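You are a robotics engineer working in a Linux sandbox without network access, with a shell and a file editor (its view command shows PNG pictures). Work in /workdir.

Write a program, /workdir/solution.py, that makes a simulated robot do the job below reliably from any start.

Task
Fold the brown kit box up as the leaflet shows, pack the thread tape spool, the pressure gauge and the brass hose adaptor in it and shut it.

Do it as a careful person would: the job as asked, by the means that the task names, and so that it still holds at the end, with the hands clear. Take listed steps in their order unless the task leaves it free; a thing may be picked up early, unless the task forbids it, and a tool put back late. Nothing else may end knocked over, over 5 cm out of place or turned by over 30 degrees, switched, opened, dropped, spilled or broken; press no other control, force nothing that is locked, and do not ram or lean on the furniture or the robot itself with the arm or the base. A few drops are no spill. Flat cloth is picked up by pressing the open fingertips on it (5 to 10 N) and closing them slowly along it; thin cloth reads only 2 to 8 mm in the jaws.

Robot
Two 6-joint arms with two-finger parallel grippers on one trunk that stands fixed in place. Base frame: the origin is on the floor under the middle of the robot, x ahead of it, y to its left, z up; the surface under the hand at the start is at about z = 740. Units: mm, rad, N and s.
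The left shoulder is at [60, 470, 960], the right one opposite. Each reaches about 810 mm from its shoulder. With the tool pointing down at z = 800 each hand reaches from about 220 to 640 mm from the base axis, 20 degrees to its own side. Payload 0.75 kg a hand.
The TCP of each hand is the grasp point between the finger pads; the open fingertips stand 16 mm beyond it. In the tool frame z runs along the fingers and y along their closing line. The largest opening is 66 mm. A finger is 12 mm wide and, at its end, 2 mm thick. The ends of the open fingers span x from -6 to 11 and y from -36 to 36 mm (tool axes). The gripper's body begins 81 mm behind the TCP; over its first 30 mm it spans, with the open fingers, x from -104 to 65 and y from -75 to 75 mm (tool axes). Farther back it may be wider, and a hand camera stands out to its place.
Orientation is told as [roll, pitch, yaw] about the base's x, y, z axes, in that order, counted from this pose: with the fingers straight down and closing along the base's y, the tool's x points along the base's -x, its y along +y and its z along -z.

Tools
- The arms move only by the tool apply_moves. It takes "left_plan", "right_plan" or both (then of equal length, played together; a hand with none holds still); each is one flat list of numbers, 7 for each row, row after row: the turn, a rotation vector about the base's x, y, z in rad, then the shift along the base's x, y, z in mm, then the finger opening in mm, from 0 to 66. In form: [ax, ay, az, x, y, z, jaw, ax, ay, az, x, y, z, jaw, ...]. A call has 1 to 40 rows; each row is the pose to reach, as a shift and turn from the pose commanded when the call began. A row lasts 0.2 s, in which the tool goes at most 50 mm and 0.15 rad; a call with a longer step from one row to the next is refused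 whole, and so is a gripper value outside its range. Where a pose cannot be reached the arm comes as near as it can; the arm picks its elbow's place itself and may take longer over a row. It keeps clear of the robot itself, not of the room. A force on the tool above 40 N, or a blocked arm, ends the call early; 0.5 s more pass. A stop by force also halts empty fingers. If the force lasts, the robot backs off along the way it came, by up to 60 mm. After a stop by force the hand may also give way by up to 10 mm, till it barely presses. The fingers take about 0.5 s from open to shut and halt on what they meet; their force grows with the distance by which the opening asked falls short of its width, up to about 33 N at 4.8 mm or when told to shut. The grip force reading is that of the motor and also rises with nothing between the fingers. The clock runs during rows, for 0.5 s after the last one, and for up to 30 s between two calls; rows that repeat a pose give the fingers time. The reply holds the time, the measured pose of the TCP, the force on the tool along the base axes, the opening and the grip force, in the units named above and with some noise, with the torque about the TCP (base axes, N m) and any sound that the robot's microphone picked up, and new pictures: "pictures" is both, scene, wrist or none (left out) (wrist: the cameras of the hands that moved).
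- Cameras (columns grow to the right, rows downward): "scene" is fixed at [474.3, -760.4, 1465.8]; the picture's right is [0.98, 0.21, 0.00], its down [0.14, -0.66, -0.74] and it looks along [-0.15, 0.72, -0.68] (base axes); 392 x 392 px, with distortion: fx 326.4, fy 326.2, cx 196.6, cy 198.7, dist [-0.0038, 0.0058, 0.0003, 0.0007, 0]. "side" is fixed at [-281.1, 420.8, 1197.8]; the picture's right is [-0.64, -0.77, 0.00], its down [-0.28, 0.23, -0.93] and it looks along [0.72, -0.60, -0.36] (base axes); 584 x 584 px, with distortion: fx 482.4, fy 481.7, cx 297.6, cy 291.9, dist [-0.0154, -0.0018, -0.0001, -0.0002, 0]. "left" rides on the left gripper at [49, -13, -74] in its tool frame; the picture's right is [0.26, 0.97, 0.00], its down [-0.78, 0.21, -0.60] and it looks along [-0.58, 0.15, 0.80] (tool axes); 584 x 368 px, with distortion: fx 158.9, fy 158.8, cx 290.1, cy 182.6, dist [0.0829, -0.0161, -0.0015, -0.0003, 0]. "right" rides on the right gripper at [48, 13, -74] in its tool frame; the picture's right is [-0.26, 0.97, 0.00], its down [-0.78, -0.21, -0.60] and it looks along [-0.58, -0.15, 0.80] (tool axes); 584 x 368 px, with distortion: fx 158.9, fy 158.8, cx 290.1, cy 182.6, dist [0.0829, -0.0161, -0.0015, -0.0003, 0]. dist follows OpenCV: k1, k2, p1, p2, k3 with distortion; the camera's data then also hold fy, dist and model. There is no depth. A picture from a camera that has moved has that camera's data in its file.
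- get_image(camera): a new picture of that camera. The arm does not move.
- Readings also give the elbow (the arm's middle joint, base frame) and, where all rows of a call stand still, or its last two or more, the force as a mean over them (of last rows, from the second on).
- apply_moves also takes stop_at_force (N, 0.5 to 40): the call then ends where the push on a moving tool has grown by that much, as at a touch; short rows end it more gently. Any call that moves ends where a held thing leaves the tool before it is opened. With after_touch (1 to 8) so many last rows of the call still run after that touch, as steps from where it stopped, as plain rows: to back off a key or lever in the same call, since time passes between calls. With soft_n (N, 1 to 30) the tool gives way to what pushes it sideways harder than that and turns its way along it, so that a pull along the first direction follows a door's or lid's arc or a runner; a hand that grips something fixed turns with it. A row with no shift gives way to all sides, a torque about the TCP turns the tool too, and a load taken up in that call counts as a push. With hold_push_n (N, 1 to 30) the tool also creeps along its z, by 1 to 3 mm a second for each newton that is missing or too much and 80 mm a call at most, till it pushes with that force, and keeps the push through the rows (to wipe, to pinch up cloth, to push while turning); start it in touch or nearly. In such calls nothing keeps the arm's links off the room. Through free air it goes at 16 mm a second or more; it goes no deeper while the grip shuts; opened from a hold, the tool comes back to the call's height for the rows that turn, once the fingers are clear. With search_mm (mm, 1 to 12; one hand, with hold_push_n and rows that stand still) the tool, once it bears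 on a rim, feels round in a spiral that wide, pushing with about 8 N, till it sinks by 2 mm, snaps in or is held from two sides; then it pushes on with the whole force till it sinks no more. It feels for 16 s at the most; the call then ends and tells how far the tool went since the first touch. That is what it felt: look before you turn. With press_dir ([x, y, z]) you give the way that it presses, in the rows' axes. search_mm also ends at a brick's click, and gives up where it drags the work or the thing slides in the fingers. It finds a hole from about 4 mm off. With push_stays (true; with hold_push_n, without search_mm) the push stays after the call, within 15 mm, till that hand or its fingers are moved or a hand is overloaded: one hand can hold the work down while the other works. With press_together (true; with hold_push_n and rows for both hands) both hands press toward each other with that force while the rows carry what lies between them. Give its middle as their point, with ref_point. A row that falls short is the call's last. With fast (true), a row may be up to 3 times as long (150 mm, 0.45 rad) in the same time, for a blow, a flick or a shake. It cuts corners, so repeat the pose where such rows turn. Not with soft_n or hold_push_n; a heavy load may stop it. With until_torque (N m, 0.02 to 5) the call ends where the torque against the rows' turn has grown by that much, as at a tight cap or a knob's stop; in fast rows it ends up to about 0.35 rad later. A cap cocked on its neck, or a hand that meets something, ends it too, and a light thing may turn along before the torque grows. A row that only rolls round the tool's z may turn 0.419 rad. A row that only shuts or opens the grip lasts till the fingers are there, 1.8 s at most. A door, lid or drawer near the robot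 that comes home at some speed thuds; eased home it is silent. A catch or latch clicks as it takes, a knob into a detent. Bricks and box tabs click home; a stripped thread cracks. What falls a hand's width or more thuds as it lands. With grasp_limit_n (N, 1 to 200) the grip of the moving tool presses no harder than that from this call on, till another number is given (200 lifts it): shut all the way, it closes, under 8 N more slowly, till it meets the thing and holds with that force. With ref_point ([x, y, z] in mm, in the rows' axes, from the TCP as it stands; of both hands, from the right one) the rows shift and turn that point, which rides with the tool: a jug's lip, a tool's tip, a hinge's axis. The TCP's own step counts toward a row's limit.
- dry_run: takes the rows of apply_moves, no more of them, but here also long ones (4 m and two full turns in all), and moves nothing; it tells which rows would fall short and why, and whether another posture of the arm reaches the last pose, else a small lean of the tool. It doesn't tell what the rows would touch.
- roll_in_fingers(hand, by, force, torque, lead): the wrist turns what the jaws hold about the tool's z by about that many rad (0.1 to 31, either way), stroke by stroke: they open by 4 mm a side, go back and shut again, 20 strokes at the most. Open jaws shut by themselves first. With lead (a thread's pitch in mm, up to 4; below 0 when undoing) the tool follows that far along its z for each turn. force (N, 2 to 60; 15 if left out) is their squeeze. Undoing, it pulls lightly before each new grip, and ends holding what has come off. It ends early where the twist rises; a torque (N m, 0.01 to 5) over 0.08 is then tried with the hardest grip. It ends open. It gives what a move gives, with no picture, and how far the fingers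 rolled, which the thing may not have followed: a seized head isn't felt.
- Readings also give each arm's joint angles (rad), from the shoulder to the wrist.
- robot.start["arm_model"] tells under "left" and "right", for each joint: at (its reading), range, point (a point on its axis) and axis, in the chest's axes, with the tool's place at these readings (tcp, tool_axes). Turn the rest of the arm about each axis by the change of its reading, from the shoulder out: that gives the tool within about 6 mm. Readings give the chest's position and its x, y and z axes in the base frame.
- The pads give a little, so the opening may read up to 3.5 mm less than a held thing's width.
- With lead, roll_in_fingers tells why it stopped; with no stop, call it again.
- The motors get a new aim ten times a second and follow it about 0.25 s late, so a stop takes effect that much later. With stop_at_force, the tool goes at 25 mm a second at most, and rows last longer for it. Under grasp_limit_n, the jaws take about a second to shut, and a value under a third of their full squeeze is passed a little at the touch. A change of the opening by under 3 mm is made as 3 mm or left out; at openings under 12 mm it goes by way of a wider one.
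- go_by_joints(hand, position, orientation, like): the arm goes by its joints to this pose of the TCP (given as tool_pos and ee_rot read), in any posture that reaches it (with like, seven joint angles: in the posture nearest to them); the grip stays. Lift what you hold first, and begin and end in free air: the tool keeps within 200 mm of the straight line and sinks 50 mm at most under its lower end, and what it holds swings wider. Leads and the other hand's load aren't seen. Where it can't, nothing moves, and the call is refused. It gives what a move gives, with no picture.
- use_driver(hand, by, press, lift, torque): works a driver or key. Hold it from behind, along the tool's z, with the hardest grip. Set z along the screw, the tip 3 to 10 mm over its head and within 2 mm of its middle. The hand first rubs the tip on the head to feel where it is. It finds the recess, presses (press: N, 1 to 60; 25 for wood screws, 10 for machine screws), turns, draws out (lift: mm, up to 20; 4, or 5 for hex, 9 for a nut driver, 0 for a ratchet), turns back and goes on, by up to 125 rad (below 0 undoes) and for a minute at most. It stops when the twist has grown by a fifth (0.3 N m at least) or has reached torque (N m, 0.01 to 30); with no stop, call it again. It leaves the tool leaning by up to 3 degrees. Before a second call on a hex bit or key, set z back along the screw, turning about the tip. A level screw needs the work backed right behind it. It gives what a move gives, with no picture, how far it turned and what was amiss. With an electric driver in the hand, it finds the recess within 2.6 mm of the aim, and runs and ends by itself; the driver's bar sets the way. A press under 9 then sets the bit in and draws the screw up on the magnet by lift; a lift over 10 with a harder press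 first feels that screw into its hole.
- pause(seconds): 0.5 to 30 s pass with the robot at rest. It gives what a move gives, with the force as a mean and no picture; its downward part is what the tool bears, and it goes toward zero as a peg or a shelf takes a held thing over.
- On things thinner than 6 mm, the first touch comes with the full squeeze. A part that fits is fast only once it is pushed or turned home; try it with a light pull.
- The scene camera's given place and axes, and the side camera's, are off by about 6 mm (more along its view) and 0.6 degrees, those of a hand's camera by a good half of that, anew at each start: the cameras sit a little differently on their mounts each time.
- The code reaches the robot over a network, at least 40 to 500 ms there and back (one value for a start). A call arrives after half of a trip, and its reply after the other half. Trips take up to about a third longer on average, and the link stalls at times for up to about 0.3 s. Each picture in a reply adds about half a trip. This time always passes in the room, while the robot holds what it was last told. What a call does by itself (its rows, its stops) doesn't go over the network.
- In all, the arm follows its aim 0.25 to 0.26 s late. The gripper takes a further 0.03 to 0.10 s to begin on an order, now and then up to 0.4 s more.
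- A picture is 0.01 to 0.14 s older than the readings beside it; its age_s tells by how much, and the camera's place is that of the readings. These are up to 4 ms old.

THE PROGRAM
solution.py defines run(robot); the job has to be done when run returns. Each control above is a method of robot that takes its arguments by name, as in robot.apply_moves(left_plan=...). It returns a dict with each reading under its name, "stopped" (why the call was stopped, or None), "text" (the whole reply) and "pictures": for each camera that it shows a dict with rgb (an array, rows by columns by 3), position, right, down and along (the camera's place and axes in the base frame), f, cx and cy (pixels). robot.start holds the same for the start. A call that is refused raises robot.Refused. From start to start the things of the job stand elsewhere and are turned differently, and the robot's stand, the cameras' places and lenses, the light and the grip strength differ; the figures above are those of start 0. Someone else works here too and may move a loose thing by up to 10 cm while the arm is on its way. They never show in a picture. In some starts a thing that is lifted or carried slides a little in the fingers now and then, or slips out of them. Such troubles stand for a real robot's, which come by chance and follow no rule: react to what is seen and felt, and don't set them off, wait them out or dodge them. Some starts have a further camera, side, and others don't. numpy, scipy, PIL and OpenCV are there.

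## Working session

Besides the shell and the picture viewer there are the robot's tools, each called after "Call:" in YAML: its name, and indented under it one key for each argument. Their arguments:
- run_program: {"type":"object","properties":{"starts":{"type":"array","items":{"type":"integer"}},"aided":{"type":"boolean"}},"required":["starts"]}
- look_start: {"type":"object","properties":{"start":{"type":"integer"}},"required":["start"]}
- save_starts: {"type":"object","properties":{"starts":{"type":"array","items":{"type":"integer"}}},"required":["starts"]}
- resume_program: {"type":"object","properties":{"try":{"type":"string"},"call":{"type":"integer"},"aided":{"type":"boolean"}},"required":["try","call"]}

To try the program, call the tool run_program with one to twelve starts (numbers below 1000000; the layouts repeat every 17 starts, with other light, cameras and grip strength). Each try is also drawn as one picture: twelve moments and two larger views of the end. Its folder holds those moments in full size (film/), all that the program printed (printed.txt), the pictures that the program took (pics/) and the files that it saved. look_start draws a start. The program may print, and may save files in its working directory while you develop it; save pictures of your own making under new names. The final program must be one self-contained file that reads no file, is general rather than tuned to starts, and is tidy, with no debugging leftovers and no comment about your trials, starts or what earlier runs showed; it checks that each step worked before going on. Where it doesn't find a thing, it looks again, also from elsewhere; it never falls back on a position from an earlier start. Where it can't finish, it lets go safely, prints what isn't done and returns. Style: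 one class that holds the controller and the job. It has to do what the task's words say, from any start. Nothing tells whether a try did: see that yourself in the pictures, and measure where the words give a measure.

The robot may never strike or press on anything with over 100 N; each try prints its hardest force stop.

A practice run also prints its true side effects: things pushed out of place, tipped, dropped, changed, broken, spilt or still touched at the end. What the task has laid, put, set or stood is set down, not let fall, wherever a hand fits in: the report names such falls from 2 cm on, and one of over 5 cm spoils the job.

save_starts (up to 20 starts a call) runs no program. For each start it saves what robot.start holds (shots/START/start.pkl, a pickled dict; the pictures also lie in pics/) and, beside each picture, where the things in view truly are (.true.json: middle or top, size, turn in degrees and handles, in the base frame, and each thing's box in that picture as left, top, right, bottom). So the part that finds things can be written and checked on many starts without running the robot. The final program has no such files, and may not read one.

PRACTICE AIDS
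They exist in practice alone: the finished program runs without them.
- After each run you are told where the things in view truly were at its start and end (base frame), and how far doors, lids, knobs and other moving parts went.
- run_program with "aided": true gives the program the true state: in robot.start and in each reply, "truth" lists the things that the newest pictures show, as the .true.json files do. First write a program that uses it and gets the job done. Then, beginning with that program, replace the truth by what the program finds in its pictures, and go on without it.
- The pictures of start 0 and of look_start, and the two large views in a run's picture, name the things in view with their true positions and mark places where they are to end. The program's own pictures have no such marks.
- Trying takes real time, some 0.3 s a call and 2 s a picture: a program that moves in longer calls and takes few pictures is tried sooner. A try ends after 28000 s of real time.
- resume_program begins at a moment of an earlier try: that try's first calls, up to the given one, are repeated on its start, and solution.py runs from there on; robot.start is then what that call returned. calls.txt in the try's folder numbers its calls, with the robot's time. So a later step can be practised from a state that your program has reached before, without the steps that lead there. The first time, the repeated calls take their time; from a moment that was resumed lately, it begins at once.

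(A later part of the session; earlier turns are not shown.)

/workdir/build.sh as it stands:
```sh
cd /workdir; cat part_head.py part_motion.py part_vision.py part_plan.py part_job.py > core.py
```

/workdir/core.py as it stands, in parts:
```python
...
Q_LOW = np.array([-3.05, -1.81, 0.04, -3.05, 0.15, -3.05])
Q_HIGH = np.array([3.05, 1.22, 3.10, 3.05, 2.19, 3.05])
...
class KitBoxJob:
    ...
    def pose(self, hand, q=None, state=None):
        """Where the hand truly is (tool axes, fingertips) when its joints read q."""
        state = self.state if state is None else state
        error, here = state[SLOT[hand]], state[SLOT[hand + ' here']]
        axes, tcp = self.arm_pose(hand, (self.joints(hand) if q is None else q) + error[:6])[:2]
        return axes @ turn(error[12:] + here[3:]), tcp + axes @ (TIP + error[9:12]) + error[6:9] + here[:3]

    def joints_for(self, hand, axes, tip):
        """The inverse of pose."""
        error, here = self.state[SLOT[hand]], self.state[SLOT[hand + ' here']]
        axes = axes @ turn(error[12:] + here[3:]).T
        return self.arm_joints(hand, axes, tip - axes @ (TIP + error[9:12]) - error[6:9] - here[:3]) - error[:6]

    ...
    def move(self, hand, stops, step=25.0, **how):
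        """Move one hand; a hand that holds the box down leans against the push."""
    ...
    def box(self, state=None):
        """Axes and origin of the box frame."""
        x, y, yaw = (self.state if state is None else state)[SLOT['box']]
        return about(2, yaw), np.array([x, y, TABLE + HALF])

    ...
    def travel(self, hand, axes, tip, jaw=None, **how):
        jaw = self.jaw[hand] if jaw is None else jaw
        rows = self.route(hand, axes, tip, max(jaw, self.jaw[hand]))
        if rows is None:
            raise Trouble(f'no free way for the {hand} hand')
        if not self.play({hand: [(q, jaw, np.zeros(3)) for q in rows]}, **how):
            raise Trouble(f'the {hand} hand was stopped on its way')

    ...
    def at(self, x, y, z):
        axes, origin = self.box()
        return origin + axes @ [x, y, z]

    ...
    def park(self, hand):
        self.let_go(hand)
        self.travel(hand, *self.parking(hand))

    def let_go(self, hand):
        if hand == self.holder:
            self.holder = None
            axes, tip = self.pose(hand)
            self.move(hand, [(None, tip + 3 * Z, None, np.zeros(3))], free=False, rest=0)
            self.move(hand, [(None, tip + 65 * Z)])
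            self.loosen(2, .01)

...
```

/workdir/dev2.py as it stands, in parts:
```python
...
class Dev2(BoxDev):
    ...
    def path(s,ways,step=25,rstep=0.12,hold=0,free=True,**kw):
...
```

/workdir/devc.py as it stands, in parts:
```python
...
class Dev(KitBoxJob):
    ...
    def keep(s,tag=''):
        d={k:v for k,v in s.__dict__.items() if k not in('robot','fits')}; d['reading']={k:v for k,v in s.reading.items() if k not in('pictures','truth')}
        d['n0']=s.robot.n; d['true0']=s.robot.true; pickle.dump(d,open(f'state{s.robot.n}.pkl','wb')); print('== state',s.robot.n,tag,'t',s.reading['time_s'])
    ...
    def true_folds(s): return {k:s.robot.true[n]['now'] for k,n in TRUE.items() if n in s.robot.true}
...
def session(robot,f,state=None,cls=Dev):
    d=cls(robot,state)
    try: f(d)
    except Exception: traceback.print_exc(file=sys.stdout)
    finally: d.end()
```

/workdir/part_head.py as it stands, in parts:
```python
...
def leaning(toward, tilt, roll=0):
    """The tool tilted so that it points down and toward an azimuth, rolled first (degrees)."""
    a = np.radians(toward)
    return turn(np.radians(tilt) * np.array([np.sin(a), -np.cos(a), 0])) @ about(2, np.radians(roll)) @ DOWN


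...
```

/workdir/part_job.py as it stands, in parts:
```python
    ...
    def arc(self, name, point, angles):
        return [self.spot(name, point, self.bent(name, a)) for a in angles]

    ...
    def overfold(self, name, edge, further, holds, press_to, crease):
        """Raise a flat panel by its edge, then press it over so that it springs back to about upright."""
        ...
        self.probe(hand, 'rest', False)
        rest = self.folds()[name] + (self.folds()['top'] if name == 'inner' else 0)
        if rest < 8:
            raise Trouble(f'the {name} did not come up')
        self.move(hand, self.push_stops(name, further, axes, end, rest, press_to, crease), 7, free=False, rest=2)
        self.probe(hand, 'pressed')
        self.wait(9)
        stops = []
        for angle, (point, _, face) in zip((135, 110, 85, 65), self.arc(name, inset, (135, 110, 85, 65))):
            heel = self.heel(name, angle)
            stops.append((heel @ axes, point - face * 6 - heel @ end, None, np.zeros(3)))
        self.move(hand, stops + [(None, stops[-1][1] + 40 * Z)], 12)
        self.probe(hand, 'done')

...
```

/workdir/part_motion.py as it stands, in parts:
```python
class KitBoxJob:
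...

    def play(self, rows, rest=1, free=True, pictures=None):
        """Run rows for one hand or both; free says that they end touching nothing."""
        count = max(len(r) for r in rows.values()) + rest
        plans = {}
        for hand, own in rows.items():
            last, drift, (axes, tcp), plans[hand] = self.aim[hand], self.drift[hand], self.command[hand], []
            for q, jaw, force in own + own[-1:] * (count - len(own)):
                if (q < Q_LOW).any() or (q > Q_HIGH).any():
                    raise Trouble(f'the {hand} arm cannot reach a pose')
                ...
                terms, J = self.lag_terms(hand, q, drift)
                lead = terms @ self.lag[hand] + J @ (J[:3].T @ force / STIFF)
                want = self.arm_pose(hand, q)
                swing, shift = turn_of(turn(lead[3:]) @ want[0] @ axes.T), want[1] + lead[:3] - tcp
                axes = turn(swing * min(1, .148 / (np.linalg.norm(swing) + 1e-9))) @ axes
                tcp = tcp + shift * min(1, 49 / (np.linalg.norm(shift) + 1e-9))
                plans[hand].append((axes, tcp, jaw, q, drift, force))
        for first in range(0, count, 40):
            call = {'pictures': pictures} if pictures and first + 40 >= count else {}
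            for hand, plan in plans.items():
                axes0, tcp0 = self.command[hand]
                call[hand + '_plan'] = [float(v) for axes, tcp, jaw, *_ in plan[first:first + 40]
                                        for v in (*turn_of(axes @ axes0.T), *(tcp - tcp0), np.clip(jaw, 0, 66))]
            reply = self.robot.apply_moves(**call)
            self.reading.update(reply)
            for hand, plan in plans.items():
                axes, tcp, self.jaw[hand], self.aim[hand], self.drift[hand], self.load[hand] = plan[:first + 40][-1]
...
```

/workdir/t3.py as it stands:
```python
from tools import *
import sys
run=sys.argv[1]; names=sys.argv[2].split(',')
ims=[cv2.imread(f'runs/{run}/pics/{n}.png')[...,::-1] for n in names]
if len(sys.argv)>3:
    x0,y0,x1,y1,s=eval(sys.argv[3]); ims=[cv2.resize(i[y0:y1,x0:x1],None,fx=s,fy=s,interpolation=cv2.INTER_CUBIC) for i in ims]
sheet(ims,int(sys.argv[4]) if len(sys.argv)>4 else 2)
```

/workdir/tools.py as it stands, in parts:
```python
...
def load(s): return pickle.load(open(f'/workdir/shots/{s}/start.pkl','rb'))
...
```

View /workdir/v/a.png

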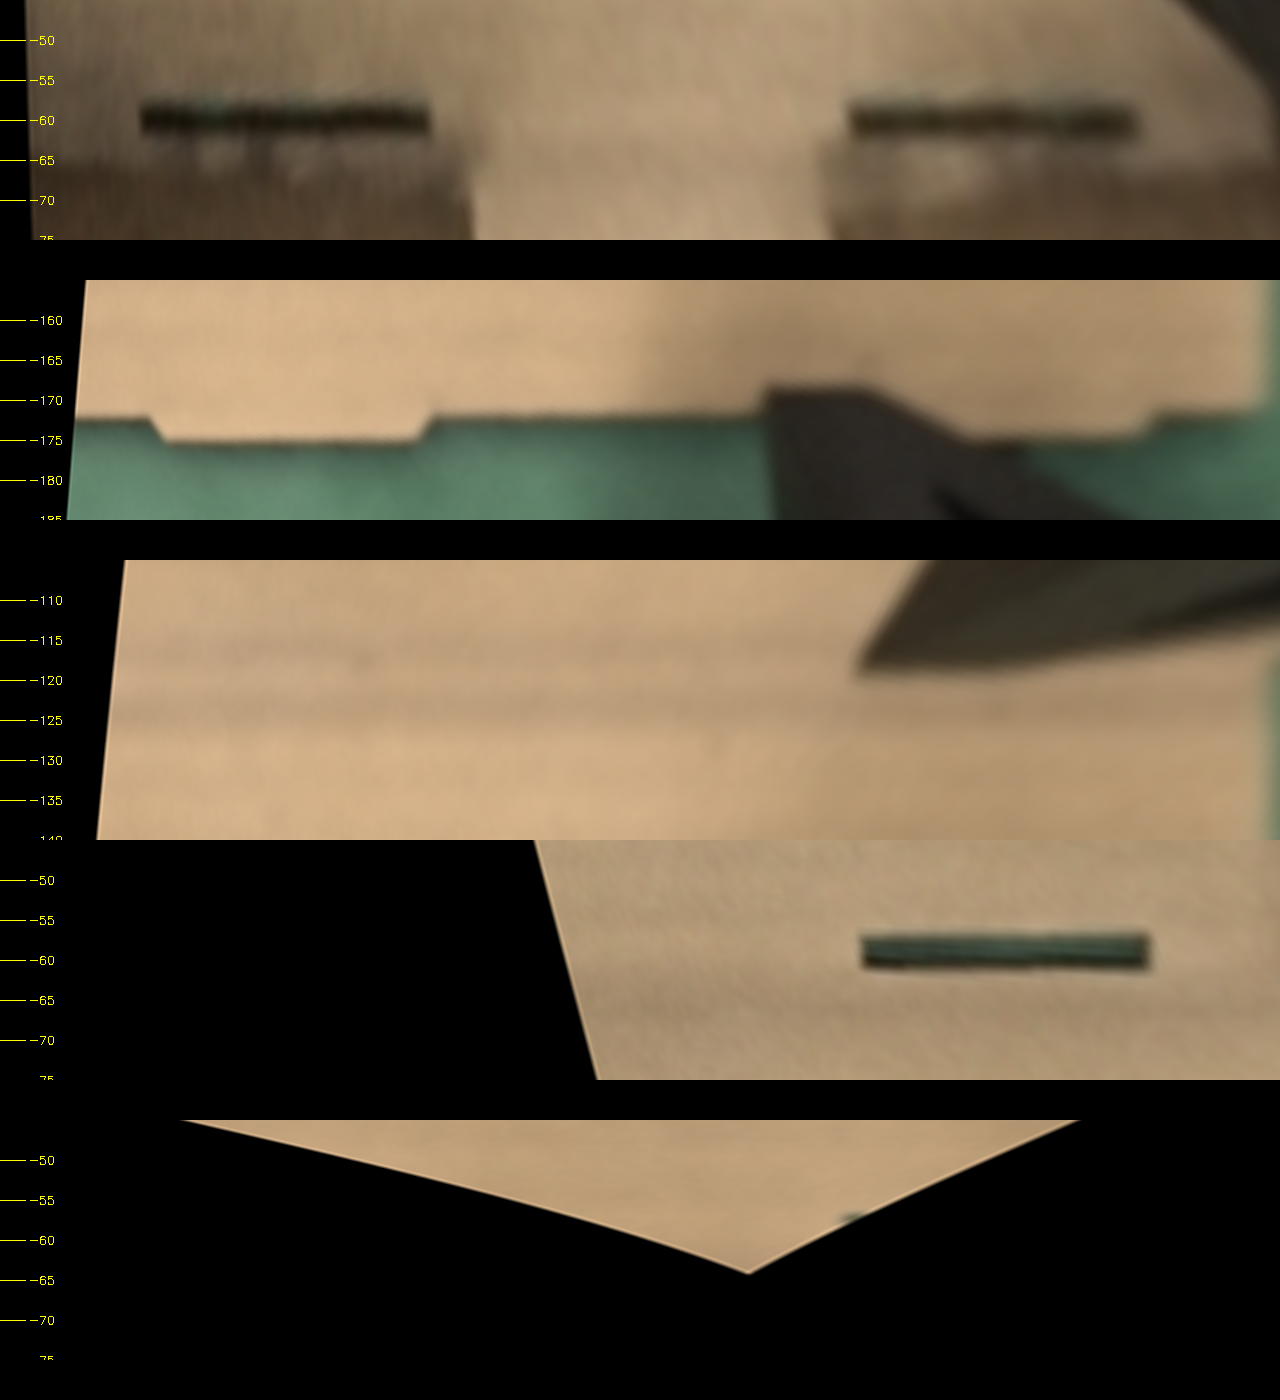

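```bash
cd /workdir && python3 - <<'EOF'
import pickle
for f in ('036_start2/state200','032_start2/state154'):
    t=pickle.load(open(f'runs/{f}.pkl','rb'))['true0']
    for n in ('brown kit box','front wall','wall top','inner wall','right side','right front ear','back wall','lid'): print(n,{k:v for k,v in t[n].items() if k in('centre','pivot','now','handles','foot_top_z')})
EOF
cat runs/035_start2/calls.txt | tail -12; cat > solution.py <<'EOF'
import sys; sys.path.insert(0,'/workdir')
from devc import *
def job(d):
    h,_=d.team
    d.park('right'); d.let_go('left')
    B=d.box()[0]
    for tl,ro,p in ((35,180,(-40,-25,60)),(10,0,(-40,-20,70)),(30,0,(-40,-30,65))):
        best=None
        for r in range(0,360,15):
            a=B@leaning(270,tl,r); v=(a@d.mount['left'][1])@B[:,1]
            q=d.joints_for('left',a,d.at(*p))
            if (q>Q_LOW+.1).all() and (q<Q_HIGH-.1).all() and (best is None or v>best[0]): best=v,a
        d.travel('left',best[1],d.at(*p),66,pictures='wrist'); print(d.reading['text'][-300:])
    d.keep()
def run(robot): session(robot,job,'/workdir/runs/036_start2/state200.pkl')
EOF
```

```text
brown kit box {'centre': [400.0, -28.0, 741.0], 'foot_top_z': [740.0, 743.0]}
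front wall {'centre': [421.0, -91.0, 767.0], 'pivot': [421.0, -91.0, 741.0], 'now': 89.7}
wall top {'centre': [420.0, -88.0, 794.0], 'pivot': [421.0, -92.0, 792.0], 'now': 69.8}
inner wall {'centre': [419.0, -84.0, 770.0], 'handles': [[419.0, -84.0, 753.0]], 'pivot': [419.0, -86.0, 795.0], 'now': 107.7}
right side {'centre': [478.0, -3.0, 767.0], 'pivot': [478.0, -3.0, 741.0], 'now': 90.1}
right front ear {'centre': [470.0, -71.0, 767.0], 'handles': [[448.0, -77.0, 763.0]], 'pivot': [498.0, -62.0, 768.0], 'now': 91.7}
back wall {'centre': [372.0, 60.0, 741.0], 'pivot': [380.0, 35.0, 741.0], 'now': 0.0}
lid {'centre': [344.0, 142.0, 741.0], 'pivot': [364.0, 84.0, 741.0], 'now': -0.0}
brown kit box {'centre': [400.0, -28.0, 741.0], 'foot_top_z': [740.0, 743.0]}
front wall {'centre': [421.0, -92.0, 767.0], 'pivot': [421.0, -91.0, 741.0], 'now': 87.8}
wall top {'centre': [421.0, -90.0, 793.0], 'pivot': [422.0, -93.0, 792.0], 'now': 90.7}
inner wall {'centre': [414.0, -70.0, 774.0], 'handles': [[410.0, -59.0, 762.0]], 'pivot': [420.0, -87.0, 793.0], 'now': 47.7}
right side {'centre': [478.0, -3.0, 767.0], 'pivot': [478.0, -3.0, 741.0], 'now': 90.0}
right front ear {'centre': [470.0, -72.0, 767.0], 'handles': [[448.0, -79.0, 763.0]], 'pivot': [497.0, -63.0, 768.0], 'now': 89.5}
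back wall {'centre': [371.0, 60.0, 741.0], 'pivot': [380.0, 35.0, 741.0], 'now': 0.1}
lid {'centre': [344.0, 142.0, 741.0], 'pivot': [364.0, 84.0, 741.0], 'now': -0.0}
171 426.0 s apply_moves
172 426.1 s get_image
173 427.9 s apply_moves
174 428.0 s get_image
175 429.9 s apply_moves
176 430.0 s get_image
177 431.8 s apply_moves
178 431.9 s get_image
179 433.8 s apply_moves
180 433.9 s get_image
181 437.7 s apply_moves
182 437.9 s get_image
```

Call:
resume_program:
  try: "036_start2"
  call: 200
  aided: true

```text
start 2: the program ran to its end; ended at 474 s after 6 calls; force stops 0; side effects: none; picture: runs/037_start2/film.png
truly, at the start (base frame, mm): brown kit box middle [425.0, 62.0, 741.0], turned 22.0 degrees; thread tape spool middle [266.0, -309.0, 749.0], turned 54.0 degrees; brown kit box inside top [425.0, 64.0, 743.0], turned 22.0 degrees; pressure gauge middle [513.0, -219.0, 750.0], turned -68.0 degrees; brass hose adaptor middle [422.0, -228.0, 751.0], turned -55.0 degrees; brown kit box left back ear middle [291.0, 106.0, 741.0], turned to 0.0 degrees (shut 90.0, open 0.0); brown kit box left side middle [326.0, 21.0, 741.0], turned to -0.0 degrees (shut 90.0, open 0.0); brown kit box left lid wing middle [267.0, 194.0, 741.0], turned to 0.0 degrees (shut 90.0, open 0.0); brown kit box back wall middle [390.0, 148.0, 741.0], turned to -0.0 degrees (shut 90.0, open 0.0); brown kit box left front ear middle [362.0, -64.0, 741.0], turned to -0.0 degrees (shut 90.0, open 0.0); brown kit box lid middle [357.0, 228.0, 741.0], turned to -0.0 degrees (shut 90.0, open 0.0); brown kit box front wall middle [460.0, -23.0, 741.0], turned to -0.0 degrees (shut 90.0, open 0.0); brown kit box inner wall middle [482.0, -76.0, 741.0],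 turned to -0.0 degrees (shut 90.0, open 0.0); brown kit box wall top middle [471.0, -50.0, 741.0], turned to -0.0 degrees (shut 90.0, open 0.0); brown kit box lid flap middle [326.0, 304.0, 741.0], turned to 0.0 degrees (shut 90.0, open 0.0); brown kit box right back ear middle [489.0, 188.0, 741.0], turned to 0.0 degrees (shut 90.0, open 0.0)
truly, at the end (base frame, mm): brown kit box middle [401.0, -28.0, 741.0], turned 18.0 degrees; thread tape spool middle [266.0, -309.0, 749.0], turned 54.0 degrees; brown kit box inside top [400.0, -27.0, 743.0], turned 18.0 degrees; pressure gauge middle [513.0, -219.0, 750.0], turned -68.0 degrees; brass hose adaptor middle [381.0, -292.0, 751.0], turned -47.0 degrees; brown kit box wall top middle [420.0, -88.0, 794.0], turned to 69.9 degrees (shut 90.0, open 0.0); brown kit box left front ear middle [371.0, -105.0, 767.0], turned to 89.6 degrees (shut 90.0, open 0.0); brown kit box left side middle [323.0, -54.0, 767.0], turned to 89.8 degrees (shut 90.0, open 0.0); brown kit box inner wall middle [419.0, -84.0, 770.0], turned to 107.5 degrees (shut 90.0, open 0.0); brown kit box front wall middle [421.0, -92.0, 767.0], turned to 89.7 degrees (shut 90.0, open 0.0); brown kit box left back ear middle [330.0, 17.0, 767.0], turned to 86.9 degrees (shut 90.0, open 0.0); brown kit box right side middle [478.0, -3.0, 767.0], turned to 90.0 degrees (shut 90.0, open 0.0); brown kit box right back ear middle [431.0, 50.0, 767.0], turned to 86.7 degrees (shut 90.0, open 0.0); brown kit box back wall middle [372.0, 59.0, 742.0], turned to 0.0 degrees (shut 90.0, open 0.0); brown kit box lid middle [344.0, 142.0, 742.0], turned to -0.1 degrees (shut 90.0, open 0.0); brown kit box left lid wing middle [252.0, 115.0, 742.0], turned to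 0.2 degrees (shut 90.0, open 0.0)
truly, parts that move: brown kit box left back ear turns from 90 (shut) to 0 (open) degrees: 0 at the start, 0 to 86.9 on the way, 86.9 at the end; brown kit box left side turns from 90 (shut) to 0 (open) degrees: -0 at the start, -0 to 90 on the way, 89.8 at the end; brown kit box left lid wing turns from 90 (shut) to 0 (open) degrees: 0 at the start, 0 to 0.2 on the way, 0.2 at the end; brown kit box back wall turns from 90 (shut) to 0 (open) degrees: -0 at the start, -0 to 0.1 on the way, 0 at the end; brown kit box left front ear turns from 90 (shut) to 0 (open) degrees: -0 at the start, -0 to 89.6 on the way, 89.6 at the end; brown kit box lid turns from 90 (shut) to 0 (open) degrees: -0 at the start, -0.1 to -0 on the way, -0.1 at the end; brown kit box front wall turns from 90 (shut) to 0 (open) degrees: -0 at the start, -0 to 90.5 on the way, 89.7 at the end; brown kit box inner wall turns from 90 (shut) to 0 (open) degrees: -0 at the start, -0 to 110.2 on the way, 107.5 at the end
```

```bash
cd /workdir; R=$(ls -d runs/* | tail -1); cat $R/out.txt; ls $R/pics | grep png
```

```text
ing: 0.0
right_finger_force: 15.1
right_joint angles: [0.564, -0.18, 0.0, 2.136, -0.042, 1.026, -0.323]
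right_elbow: [63.9, -466.8, 1266.0]
left joints allow a turn about the tool's z of: [2.269, -3.84]
chest position: [0.0, 0.1, 960.0]
chest axes: [[1.0, 0.0, 0.0], [0.0, 1.0, 0.0], [0.0, 0.0, 1.0]]
ng: 0.0
right_finger_force: 15.6
right_joint angles: [0.564, -0.18, 0.0, 2.136, -0.042, 1.026, -0.323]
right_elbow: [63.9, -466.8, 1266.0]
left joints allow a turn about the tool's z of: [2.443, -3.491]
chest position: [0.0, 0.1, 960.0]
chest axes: [[1.0, 0.0, 0.0], [0.0, 1.0, 0.0], [0.0, 0.0, 1.0]]
ng: 0.0
right_finger_force: 14.5
right_joint angles: [0.564, -0.18, 0.0, 2.136, -0.042, 1.026, -0.323]
right_elbow: [63.9, -466.8, 1266.0]
left joints allow a turn about the tool's z of: [2.269, -3.665]
chest position: [0.0, 0.1, 960.0]
chest axes: [[1.0, 0.0, 0.0], [0.0, 1.0, 0.0], [0.0, 0.0, 1.0]]
== state 206  t 474.0
250_right.png
254_left.png
255_left.png
256_left.png
```

```bash
cd /workdir && python3 t3.py 037_start2 254_left,255_left,256_left "(60,0,520,260,2.4)" 1
```

```text
(no output)
```

View /workdir/v/a.png

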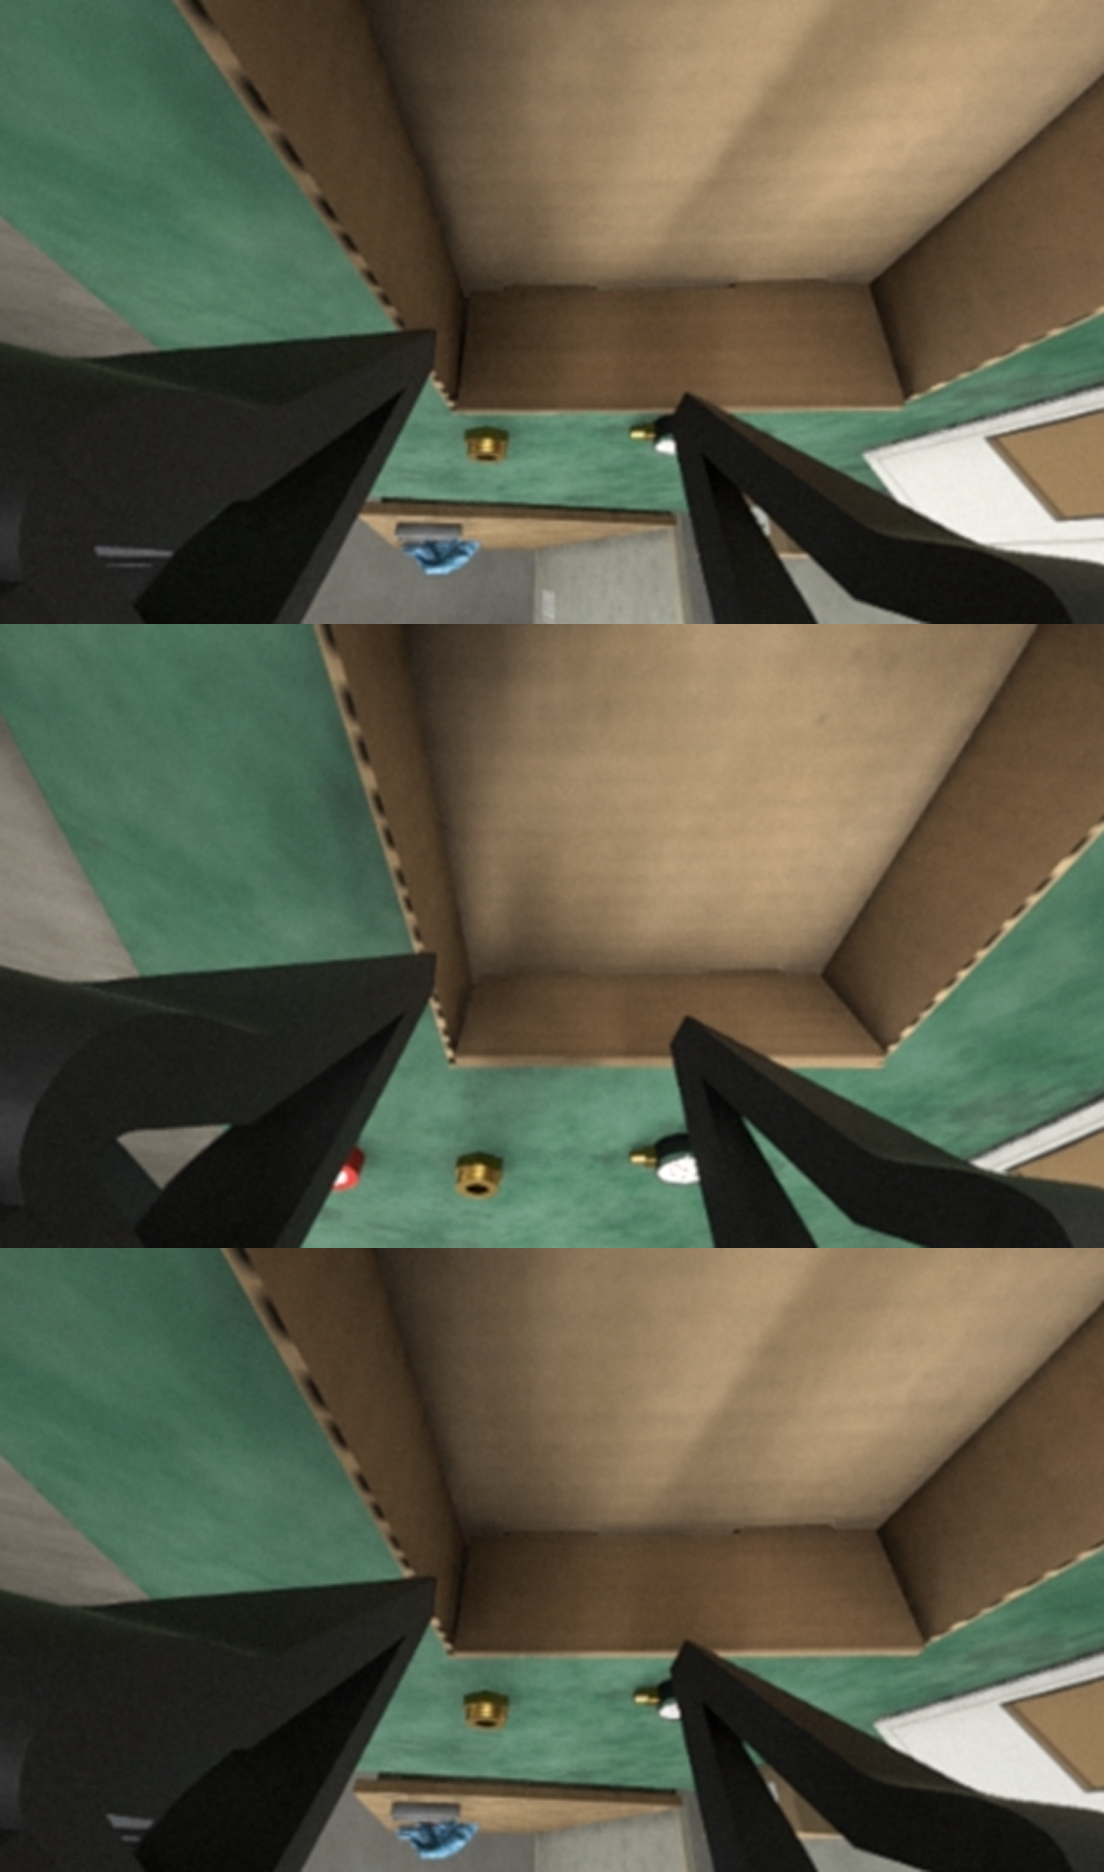

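```bash
cd /workdir && cat > solution.py <<'EOF'
import sys; sys.path.insert(0,'/workdir')
from devc import *
def job(d):
    h,_=d.team
    def say(t):
        d.robot.get_image(camera=h); f=d.true_folds()
        print(t,d.reading[h+'_opening'],d.reading[h+'_finger_force'],(d.pose(h)[1]-d.box()[1])@d.box()[0],f['front'],f['top'],f['inner'])
    d.move(h,[(None,d.pose(h)[1]-2*Z,None,-20*Z)],free=False,rest=2); say('start')
    for g in (16,12,9,6):
        r=d.robot.apply_moves(right_plan=[0,0,0,0,0,0,0]*5,grasp_limit_n=g); d.reading.update(r); say(f'limit {g}')
        d.move(h,[(None,d.pose(h)[1]-3*Z,None,-20*Z)],free=False,rest=2); say('down')
    r=d.robot.apply_moves(right_plan=[0,0,0,0,0,0,0]*5,grasp_limit_n=200); d.reading.update(r); say(f'full')
    d.move(h,[(None,d.pose(h)[1],None,np.zeros(3)),(None,None,40),(),()],free=False,rest=2); say('open')
    d.keep()
def run(robot): session(robot,job,'/workdir/runs/035_start2/state180.pkl')
EOF
```

```text
(no output)
```

Call:
resume_program:
  try: "035_start2"
  call: 180
  aided: true

```text
start 2: the program ran to its end; ended at 455 s after 22 calls; force stops 0; side effects: kit box is still touched; kit box lid is still touched; picture: runs/038_start2/film.png
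truly, at the start (base frame, mm): brown kit box middle [425.0, 62.0, 741.0], turned 22.0 degrees; thread tape spool middle [266.0, -309.0, 749.0], turned 54.0 degrees; brown kit box inside top [425.0, 64.0, 743.0], turned 22.0 degrees; pressure gauge middle [513.0, -219.0, 750.0], turned -68.0 degrees; brass hose adaptor middle [422.0, -228.0, 751.0], turned -55.0 degrees; brown kit box left back ear middle [291.0, 106.0, 741.0], turned to 0.0 degrees (shut 90.0, open 0.0); brown kit box left side middle [326.0, 21.0, 741.0], turned to -0.0 degrees (shut 90.0, open 0.0); brown kit box left lid wing middle [267.0, 194.0, 741.0], turned to 0.0 degrees (shut 90.0, open 0.0); brown kit box back wall middle [390.0, 148.0, 741.0], turned to -0.0 degrees (shut 90.0, open 0.0); brown kit box left front ear middle [362.0, -64.0, 741.0], turned to -0.0 degrees (shut 90.0, open 0.0); brown kit box lid middle [357.0, 228.0, 741.0], turned to -0.0 degrees (shut 90.0, open 0.0); brown kit box front wall middle [460.0, -23.0, 741.0], turned to -0.0 degrees (shut 90.0, open 0.0); brown kit box inner wall middle [482.0, -76.0, 741.0], turned to -0.0 degrees (shut 90.0, open 0.0); brown kit box wall top middle [471.0, -50.0, 741.0], turned to -0.0 degrees (shut 90.0, open 0.0); brown kit box lid flap middle [326.0, 304.0, 741.0], turned to 0.0 degrees (shut 90.0, open 0.0); brown kit box right back ear middle [489.0, 188.0, 741.0], turned to 0.0 degrees (shut 90.0, open 0.0)
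truly, at the end (base frame, mm): brown kit box middle [400.0, -28.0, 741.0], turned 18.0 degrees; thread tape spool middle [266.0, -309.0, 749.0], turned 54.0 degrees; brown kit box inside top [400.0, -26.0, 743.0], turned 18.0 degrees; pressure gauge middle [513.0, -219.0, 750.0], turned -68.0 degrees; brass hose adaptor middle [381.0, -292.0, 751.0], turned -47.0 degrees; brown kit box front wall middle [421.0, -91.0, 767.0], turned to 89.5 degrees (shut 90.0, open 0.0); brown kit box inner wall middle [419.0, -85.0, 769.0], turned to 99.6 degrees (shut 90.0, open 0.0); brown kit box wall top middle [420.0, -88.0, 793.0], turned to 79.4 degrees (shut 90.0, open 0.0); brown kit box back wall middle [372.0, 60.0, 741.0], turned to 0.0 degrees (shut 90.0, open 0.0); brown kit box right back ear middle [430.0, 50.0, 767.0], turned to 86.5 degrees (shut 90.0, open 0.0); brown kit box left back ear middle [330.0, 17.0, 767.0], turned to 86.9 degrees (shut 90.0, open 0.0); brown kit box right side middle [478.0, -3.0, 767.0], turned to 90.2 degrees (shut 90.0, open 0.0); brown kit box left side middle [323.0, -54.0, 767.0], turned to 90.0 degrees (shut 90.0, open 0.0); brown kit box lid middle [344.0, 142.0, 741.0], turned to -0.0 degrees (shut 90.0, open 0.0); brown kit box right lid wing middle [435.0, 175.0, 742.0], turned to 0.2 degrees (shut 90.0, open 0.0); brown kit box left lid wing middle [252.0, 115.0, 742.0], turned to 0.2 degrees (shut 90.0, open 0.0)
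truly, parts that move: brown kit box left back ear turns from 90 (shut) to 0 (open) degrees: 0 at the start, 0 to 86.9 on the way, 86.9 at the end; brown kit box left side turns from 90 (shut) to 0 (open) degrees: -0 at the start, -0 to 90 on the way, 90 at the end; brown kit box left lid wing turns from 90 (shut) to 0 (open) degrees: 0 at the start, 0 to 0.2 on the way, 0.2 at the end; brown kit box back wall turns from 90 (shut) to 0 (open) degrees: -0 at the start, -0 to 0.1 on the way, 0 at the end; brown kit box left front ear turns from 90 (shut) to 0 (open) degrees: -0 at the start, -0 to -0 on the way, -0 at the end; brown kit box lid turns from 90 (shut) to 0 (open) degrees: -0 at the start, -0.1 to -0 on the way, -0 at the end; brown kit box front wall turns from 90 (shut) to 0 (open) degrees: -0 at the start, -0 to 90.5 on the way, 89.5 at the end; brown kit box inner wall turns from 90 (shut) to 0 (open) degrees: -0 at the start, -0 to 110.2 on the way, 99.6 at the end
```

```bash
cd /workdir; R=$(ls -d runs/* | tail -1); cat $R/out.txt
```

```text
start 10.4 22.1 [  1.3 -63.8  15.6] 90.5 70.6 109.4
limit 16 10.6 14.1 [  1.3 -64.   15.3] 90.5 73.7 106.5
   [185] ! heard: click, click
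down 11.2 12.4 [  0.5 -64.3   8.8] 90.5 79.5 100.9
limit 12 11.2 12.5 [  0.4 -64.3   8.6] 90.5 79.5 100.9
down 11.4 10.0 [  0.2 -64.4   2.6] 90.5 79.7 100.6
limit 9 11.4 10.7 [  0.2 -64.4   2.6] 90.5 79.7 100.6
down 11.2 10.0 [  0.4 -64.3   2.5] 90.5 79.8 100.6
limit 6 11.4 6.6 [  0.4 -64.4   2.5] 90.5 79.8 100.6
down 11.6 7.3 [  0.4 -64.5   2.6] 90.5 79.8 100.6
full 11.0 22.3 [  0.4 -64.4   2.5] 90.5 79.8 100.7
open 39.6 0.0 [  3.1 -69.2   5.1] 89.5 79.4 99.6
== state 202  t 454.7
```

```bash
cd /workdir
python3 - <<'EOF'
s=open('part_motion.py').read()
s=s.replace("def play(self, rows, rest=1, free=True, pictures=None):","def play(self, rows, rest=1, free=True, pictures=None, **options):")
s=s.replace("call = {'pictures': pictures} if pictures and first + 40 >= count else {}","call = dict(options, pictures=pictures) if pictures and first + 40 >= count else dict(options)")
open('part_motion.py','w').write(s)
s=open('part_job.py').read()
s=s.replace("""        for angle, (point, _, face) in zip((135, 110, 85, 65), self.arc(name, inset, (135, 110, 85, 65))):""","""        for angle, (point, _, face) in zip((135, 110, 85, 70), self.arc(name, inset, (135, 110, 85, 70))):""")
open('part_job.py','w').write(s)
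EOF
sh build.sh; cat > solution.py <<'EOF'
import sys; sys.path.insert(0,'/workdir')
from devc import *
def job(d):
    d.move('right',[(None,d.at(0,-66,80))],10)
    for g,e in ((1,'+'),(-1,'-')):
        H=[(-g*x,y,((y-180)/40)**2+(x/60)**2) for x in (10,25,40) for y in (140,160,180,205,225)]
        d.overfold('wing'+e,(g*120.1,190),(g*120.1,200),H,158,3.6); d.keep()
    H=[(x,y,((y-195)/30)**2+(x/50)**2) for x in (-45,-25,0,25,45) for y in (150,170,190)]
    d.overfold('flap',(0,282.6),(0,282.6),H,168,4.8); d.keep()
def run(robot): session(robot,job,'/workdir/runs/038_start2/state202.pkl')
EOF
```

```text
(no output)
```

Call:
resume_program:
  try: "038_start2"
  call: 202
  aided: true

```text
start 2: the program ran to its end; ended at 639 s after 67 calls; force stops 0; side effects: kit box lid is still touched; picture: runs/039_start2/film.png
truly, at the start (base frame, mm): brown kit box middle [425.0, 62.0, 741.0], turned 22.0 degrees; thread tape spool middle [266.0, -309.0, 749.0], turned 54.0 degrees; brown kit box inside top [425.0, 64.0, 743.0], turned 22.0 degrees; pressure gauge middle [513.0, -219.0, 750.0], turned -68.0 degrees; brass hose adaptor middle [422.0, -228.0, 751.0], turned -55.0 degrees; brown kit box left back ear middle [291.0, 106.0, 741.0], turned to 0.0 degrees (shut 90.0, open 0.0); brown kit box left side middle [326.0, 21.0, 741.0], turned to -0.0 degrees (shut 90.0, open 0.0); brown kit box left lid wing middle [267.0, 194.0, 741.0], turned to 0.0 degrees (shut 90.0, open 0.0); brown kit box back wall middle [390.0, 148.0, 741.0], turned to -0.0 degrees (shut 90.0, open 0.0); brown kit box left front ear middle [362.0, -64.0, 741.0], turned to -0.0 degrees (shut 90.0, open 0.0); brown kit box lid middle [357.0, 228.0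, 741.0], turned to -0.0 degrees (shut 90.0, open 0.0); brown kit box front wall middle [460.0, -23.0, 741.0], turned to -0.0 degrees (shut 90.0, open 0.0); brown kit box inner wall middle [482.0, -76.0, 741.0], turned to -0.0 degrees (shut 90.0, open 0.0); brown kit box wall top middle [471.0, -50.0, 741.0], turned to -0.0 degrees (shut 90.0, open 0.0); brown kit box lid flap middle [326.0, 304.0, 741.0], turned to 0.0 degrees (shut 90.0, open 0.0); brown kit box right back ear middle [489.0, 188.0, 741.0], turned to 0.0 degrees (shut 90.0, open 0.0)
truly, at the end (base frame, mm): brown kit box middle [418.0, -48.0, 742.0], turned 18.0 degrees; thread tape spool middle [266.0, -309.0, 749.0], turned 54.0 degrees; brown kit box inside top [417.0, -47.0, 743.0], turned 18.0 degrees; pressure gauge middle [513.0, -219.0, 750.0], turned -68.0 degrees; brass hose adaptor middle [381.0, -292.0, 751.0], turned -47.0 degrees; brown kit box lid middle [361.0, 122.0, 741.0], turned to 0.1 degrees (shut 90.0, open 0.0); brown kit box left lid wing middle [291.0, 102.0, 760.0], turned to 100.5 degrees (shut 90.0, open 0.0); brown kit box back wall middle [389.0, 39.0, 741.0], turned to -0.1 degrees (shut 90.0, open 0.0); brown kit box left back ear middle [347.0, -3.0, 767.0], turned to 86.4 degrees (shut 90.0, open 0.0); brown kit box lid flap middle [336.0, 199.0, 747.0], turned to 15.1 degrees (shut 90.0, open 0.0); brown kit box right lid wing middle [432.0, 148.0, 760.0], turned to 94.8 degrees (shut 90.0, open 0.0); brown kit box right back ear middle [448.0, 30.0, 767.0], turned to 86.1 degrees (shut 90.0, open 0.0); brown kit box left side middle [341.0, -74.0, 767.0], turned to 89.9 degrees (shut 90.0, open 0.0); brown kit box right side middle [495.0, -23.0, 767.0],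 turned to 90.1 degrees (shut 90.0, open 0.0); brown kit box inner wall middle [437.0, -105.0, 769.0], turned to 99.6 degrees (shut 90.0, open 0.0); brown kit box wall top middle [438.0, -109.0, 793.0], turned to 79.5 degrees (shut 90.0, open 0.0)
truly, parts that move: brown kit box left back ear turns from 90 (shut) to 0 (open) degrees: 0 at the start, 0 to 86.9 on the way, 86.4 at the end; brown kit box left side turns from 90 (shut) to 0 (open) degrees: -0 at the start, -0 to 90 on the way, 89.9 at the end; brown kit box left lid wing turns from 90 (shut) to 0 (open) degrees: 0 at the start, 0 to 168.7 on the way, 100.5 at the end; brown kit box back wall turns from 90 (shut) to 0 (open) degrees: -0 at the start, -0.1 to 0.1 on the way, -0.1 at the end; brown kit box left front ear turns from 90 (shut) to 0 (open) degrees: -0 at the start, -0 to 89.6 on the way, 89.6 at the end; brown kit box lid turns from 90 (shut) to 0 (open) degrees: -0 at the start, -0.1 to 0.2 on the way, 0.1 at the end; brown kit box front wall turns from 90 (shut) to 0 (open) degrees: -0 at the start, -0 to 90.5 on the way, 89.5 at the end; brown kit box inner wall turns from 90 (shut) to 0 (open) degrees: -0 at the start, -0 to 110.2 on the way, 99.6 at the end
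```

```bash
cd /workdir; R=$(ls -d runs/* | tail -1); cat $R/out.txt
```

```text
[203] team 2.54 left 8 (np.float64(-40.0), np.float64(140.0))
[213] lifted tip [ 67.5 186.1  38.1] miss [-1.9 -0.5 -0.4] F [11.8  2.3  4.5] jaw 66.0 box [400.0, -28.0, 742.0] 18.0 n 151 {'top': 79.4, 'inner': 99.6, 'wing+': 56.8}
[214] rest tip [ 96.  193.6   9.2] miss [-0.3 -0.7 -0.5] F [-0.8 -0.6  2.5] jaw 66.0 box [400.0, -27.0, 742.0] 18.0 n 0 {'wing+': 26.1}
[216] pressed tip [ 20.1 192.4  28.3] miss [-0.  -1.  -1.8] F [-2.7  4.   4.2] jaw 66.0 box [401.0, -26.0, 742.0] 19.0 n 236 {'wing+': 158.7, 'front ear-': 89.6}
[219] done tip [ 60.4 194.6  69.2] miss [ 0.7 -0.2 -0.9] F [-0.2 -0.2 -3.4] jaw 66.0 box [402.0, -26.0, 742.0] 19.0 n 199 {'wing+': 94.9}
== state 219  t 504.0
[219] team inf None None None
[219] slide [ 49.5 -49.5   0. ]
[227] slid tip [8.2 1.4 0.9] miss [-4.4  1.4 -2.6] F [7.5 4.4 1.3] jaw 0.0 box [440.0, -66.0, 741.0] 20.0 n 0 {'front ear+': 89.6}
[229] slid tip [ 9.8 -3.4  0.8] miss [-2.4  1.2 -2.8] F [-9.3 -3.6  8.4] jaw 0.0 box [446.0, -72.0, 741.0] 20.0 n 0 {}
[229] team 3.25 right 5 (np.float64(25.0), np.float64(225.0))
[238] lifted tip [-79.8 195.5  26.6] miss [ -9.3  -0.3 -12.9] F [-21.2 -11.1   4.4] jaw 66.0 box [447.0, -72.0, 742.0] 20.0 n 61 {'wing-': 32.7}
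[239] rest tip [-94.7 204.   10.7] miss [ 0.9 -1.5  0.7] F [-0.4 -1.8  1.8] jaw 65.6 box [447.0, -72.0, 742.0] 20.0 n 0 {'wing-': 11.6}
[241] pressed tip [-21.1 203.5  27.2] miss [-0.  -1.1 -2.4] F [0.7 1.8 5.8] jaw 65.2 box [446.0, -72.0, 742.0] 20.0 n 105 {'wing-': 164.6}
[244] done tip [-59.6 203.   71.1] miss [ 2.1 -0.7 -1.1] F [ 0.4 -1.  -4.7] jaw 65.6 box [446.0, -72.0, 742.0] 20.0 n 129 {'wing-': 100.6}
== state 244  t 571.6
[244] team inf None None None
[244] slide [-24.7  24.7   0. ]
[251] slid tip [-11.8  40.2   0.1] miss [-1.9  0.1 -1.6] F [-11.   -7.3  10.7] jaw 0.0 box [432.0, -58.0, 741.0] 19.0 n 0 {}
[253] slid tip [-13.2  42.9   0.7] miss [-2.   0.8 -1.3] F [8.  6.  1.2] jaw 0.0 box [418.0, -49.0, 741.0] 18.0 n 0 {}
[253] team 6.24 left 12 (np.float64(-25.0), np.float64(150.0))
   [262] ! right hand out of reach, approached as far as the arm can: row 8 (row 8: the arm would meet the robot's body; short by 8.0 mm and 0.017 rad)
[263] lifted tip [ -6.5 249.1   3.9] miss [0. 0. 0.] F [-2.9 14.   3.1] jaw 66.0 box [418.0, -49.0, 742.0] 18.0 n 67 {}
[264] rest tip [-10.4 237.5  19.4] miss [ -5.5 -20.4   9.6] F [0.1 0.3 2.9] jaw 66.0 box [418.0, -49.0, 742.0] 18.0 n 0 {'flap': 19.9}
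   [265] ! right hand out of reach, approached as far as the arm can: row 4 (row 4: the arm would meet the robot's body; short by 8.0 mm and 0.017 rad)
[266] pressed tip [ -9.1 236.3  14.4] miss [0. 0. 0.] F [-2.5  5.3  3.5] jaw 66.0 box [418.0, -49.0, 742.0] 18.0 n 76 {'flap': 12.7}
[269] done tip [ -5.8 214.7  75.5] miss [-1.2 -9.1  6.4] F [ 0.1  0.2 -4.7] jaw 66.0 box [418.0, -48.0, 742.0] 18.0 n 94 {'flap': 15.1}
== state 269  t 638.4
```

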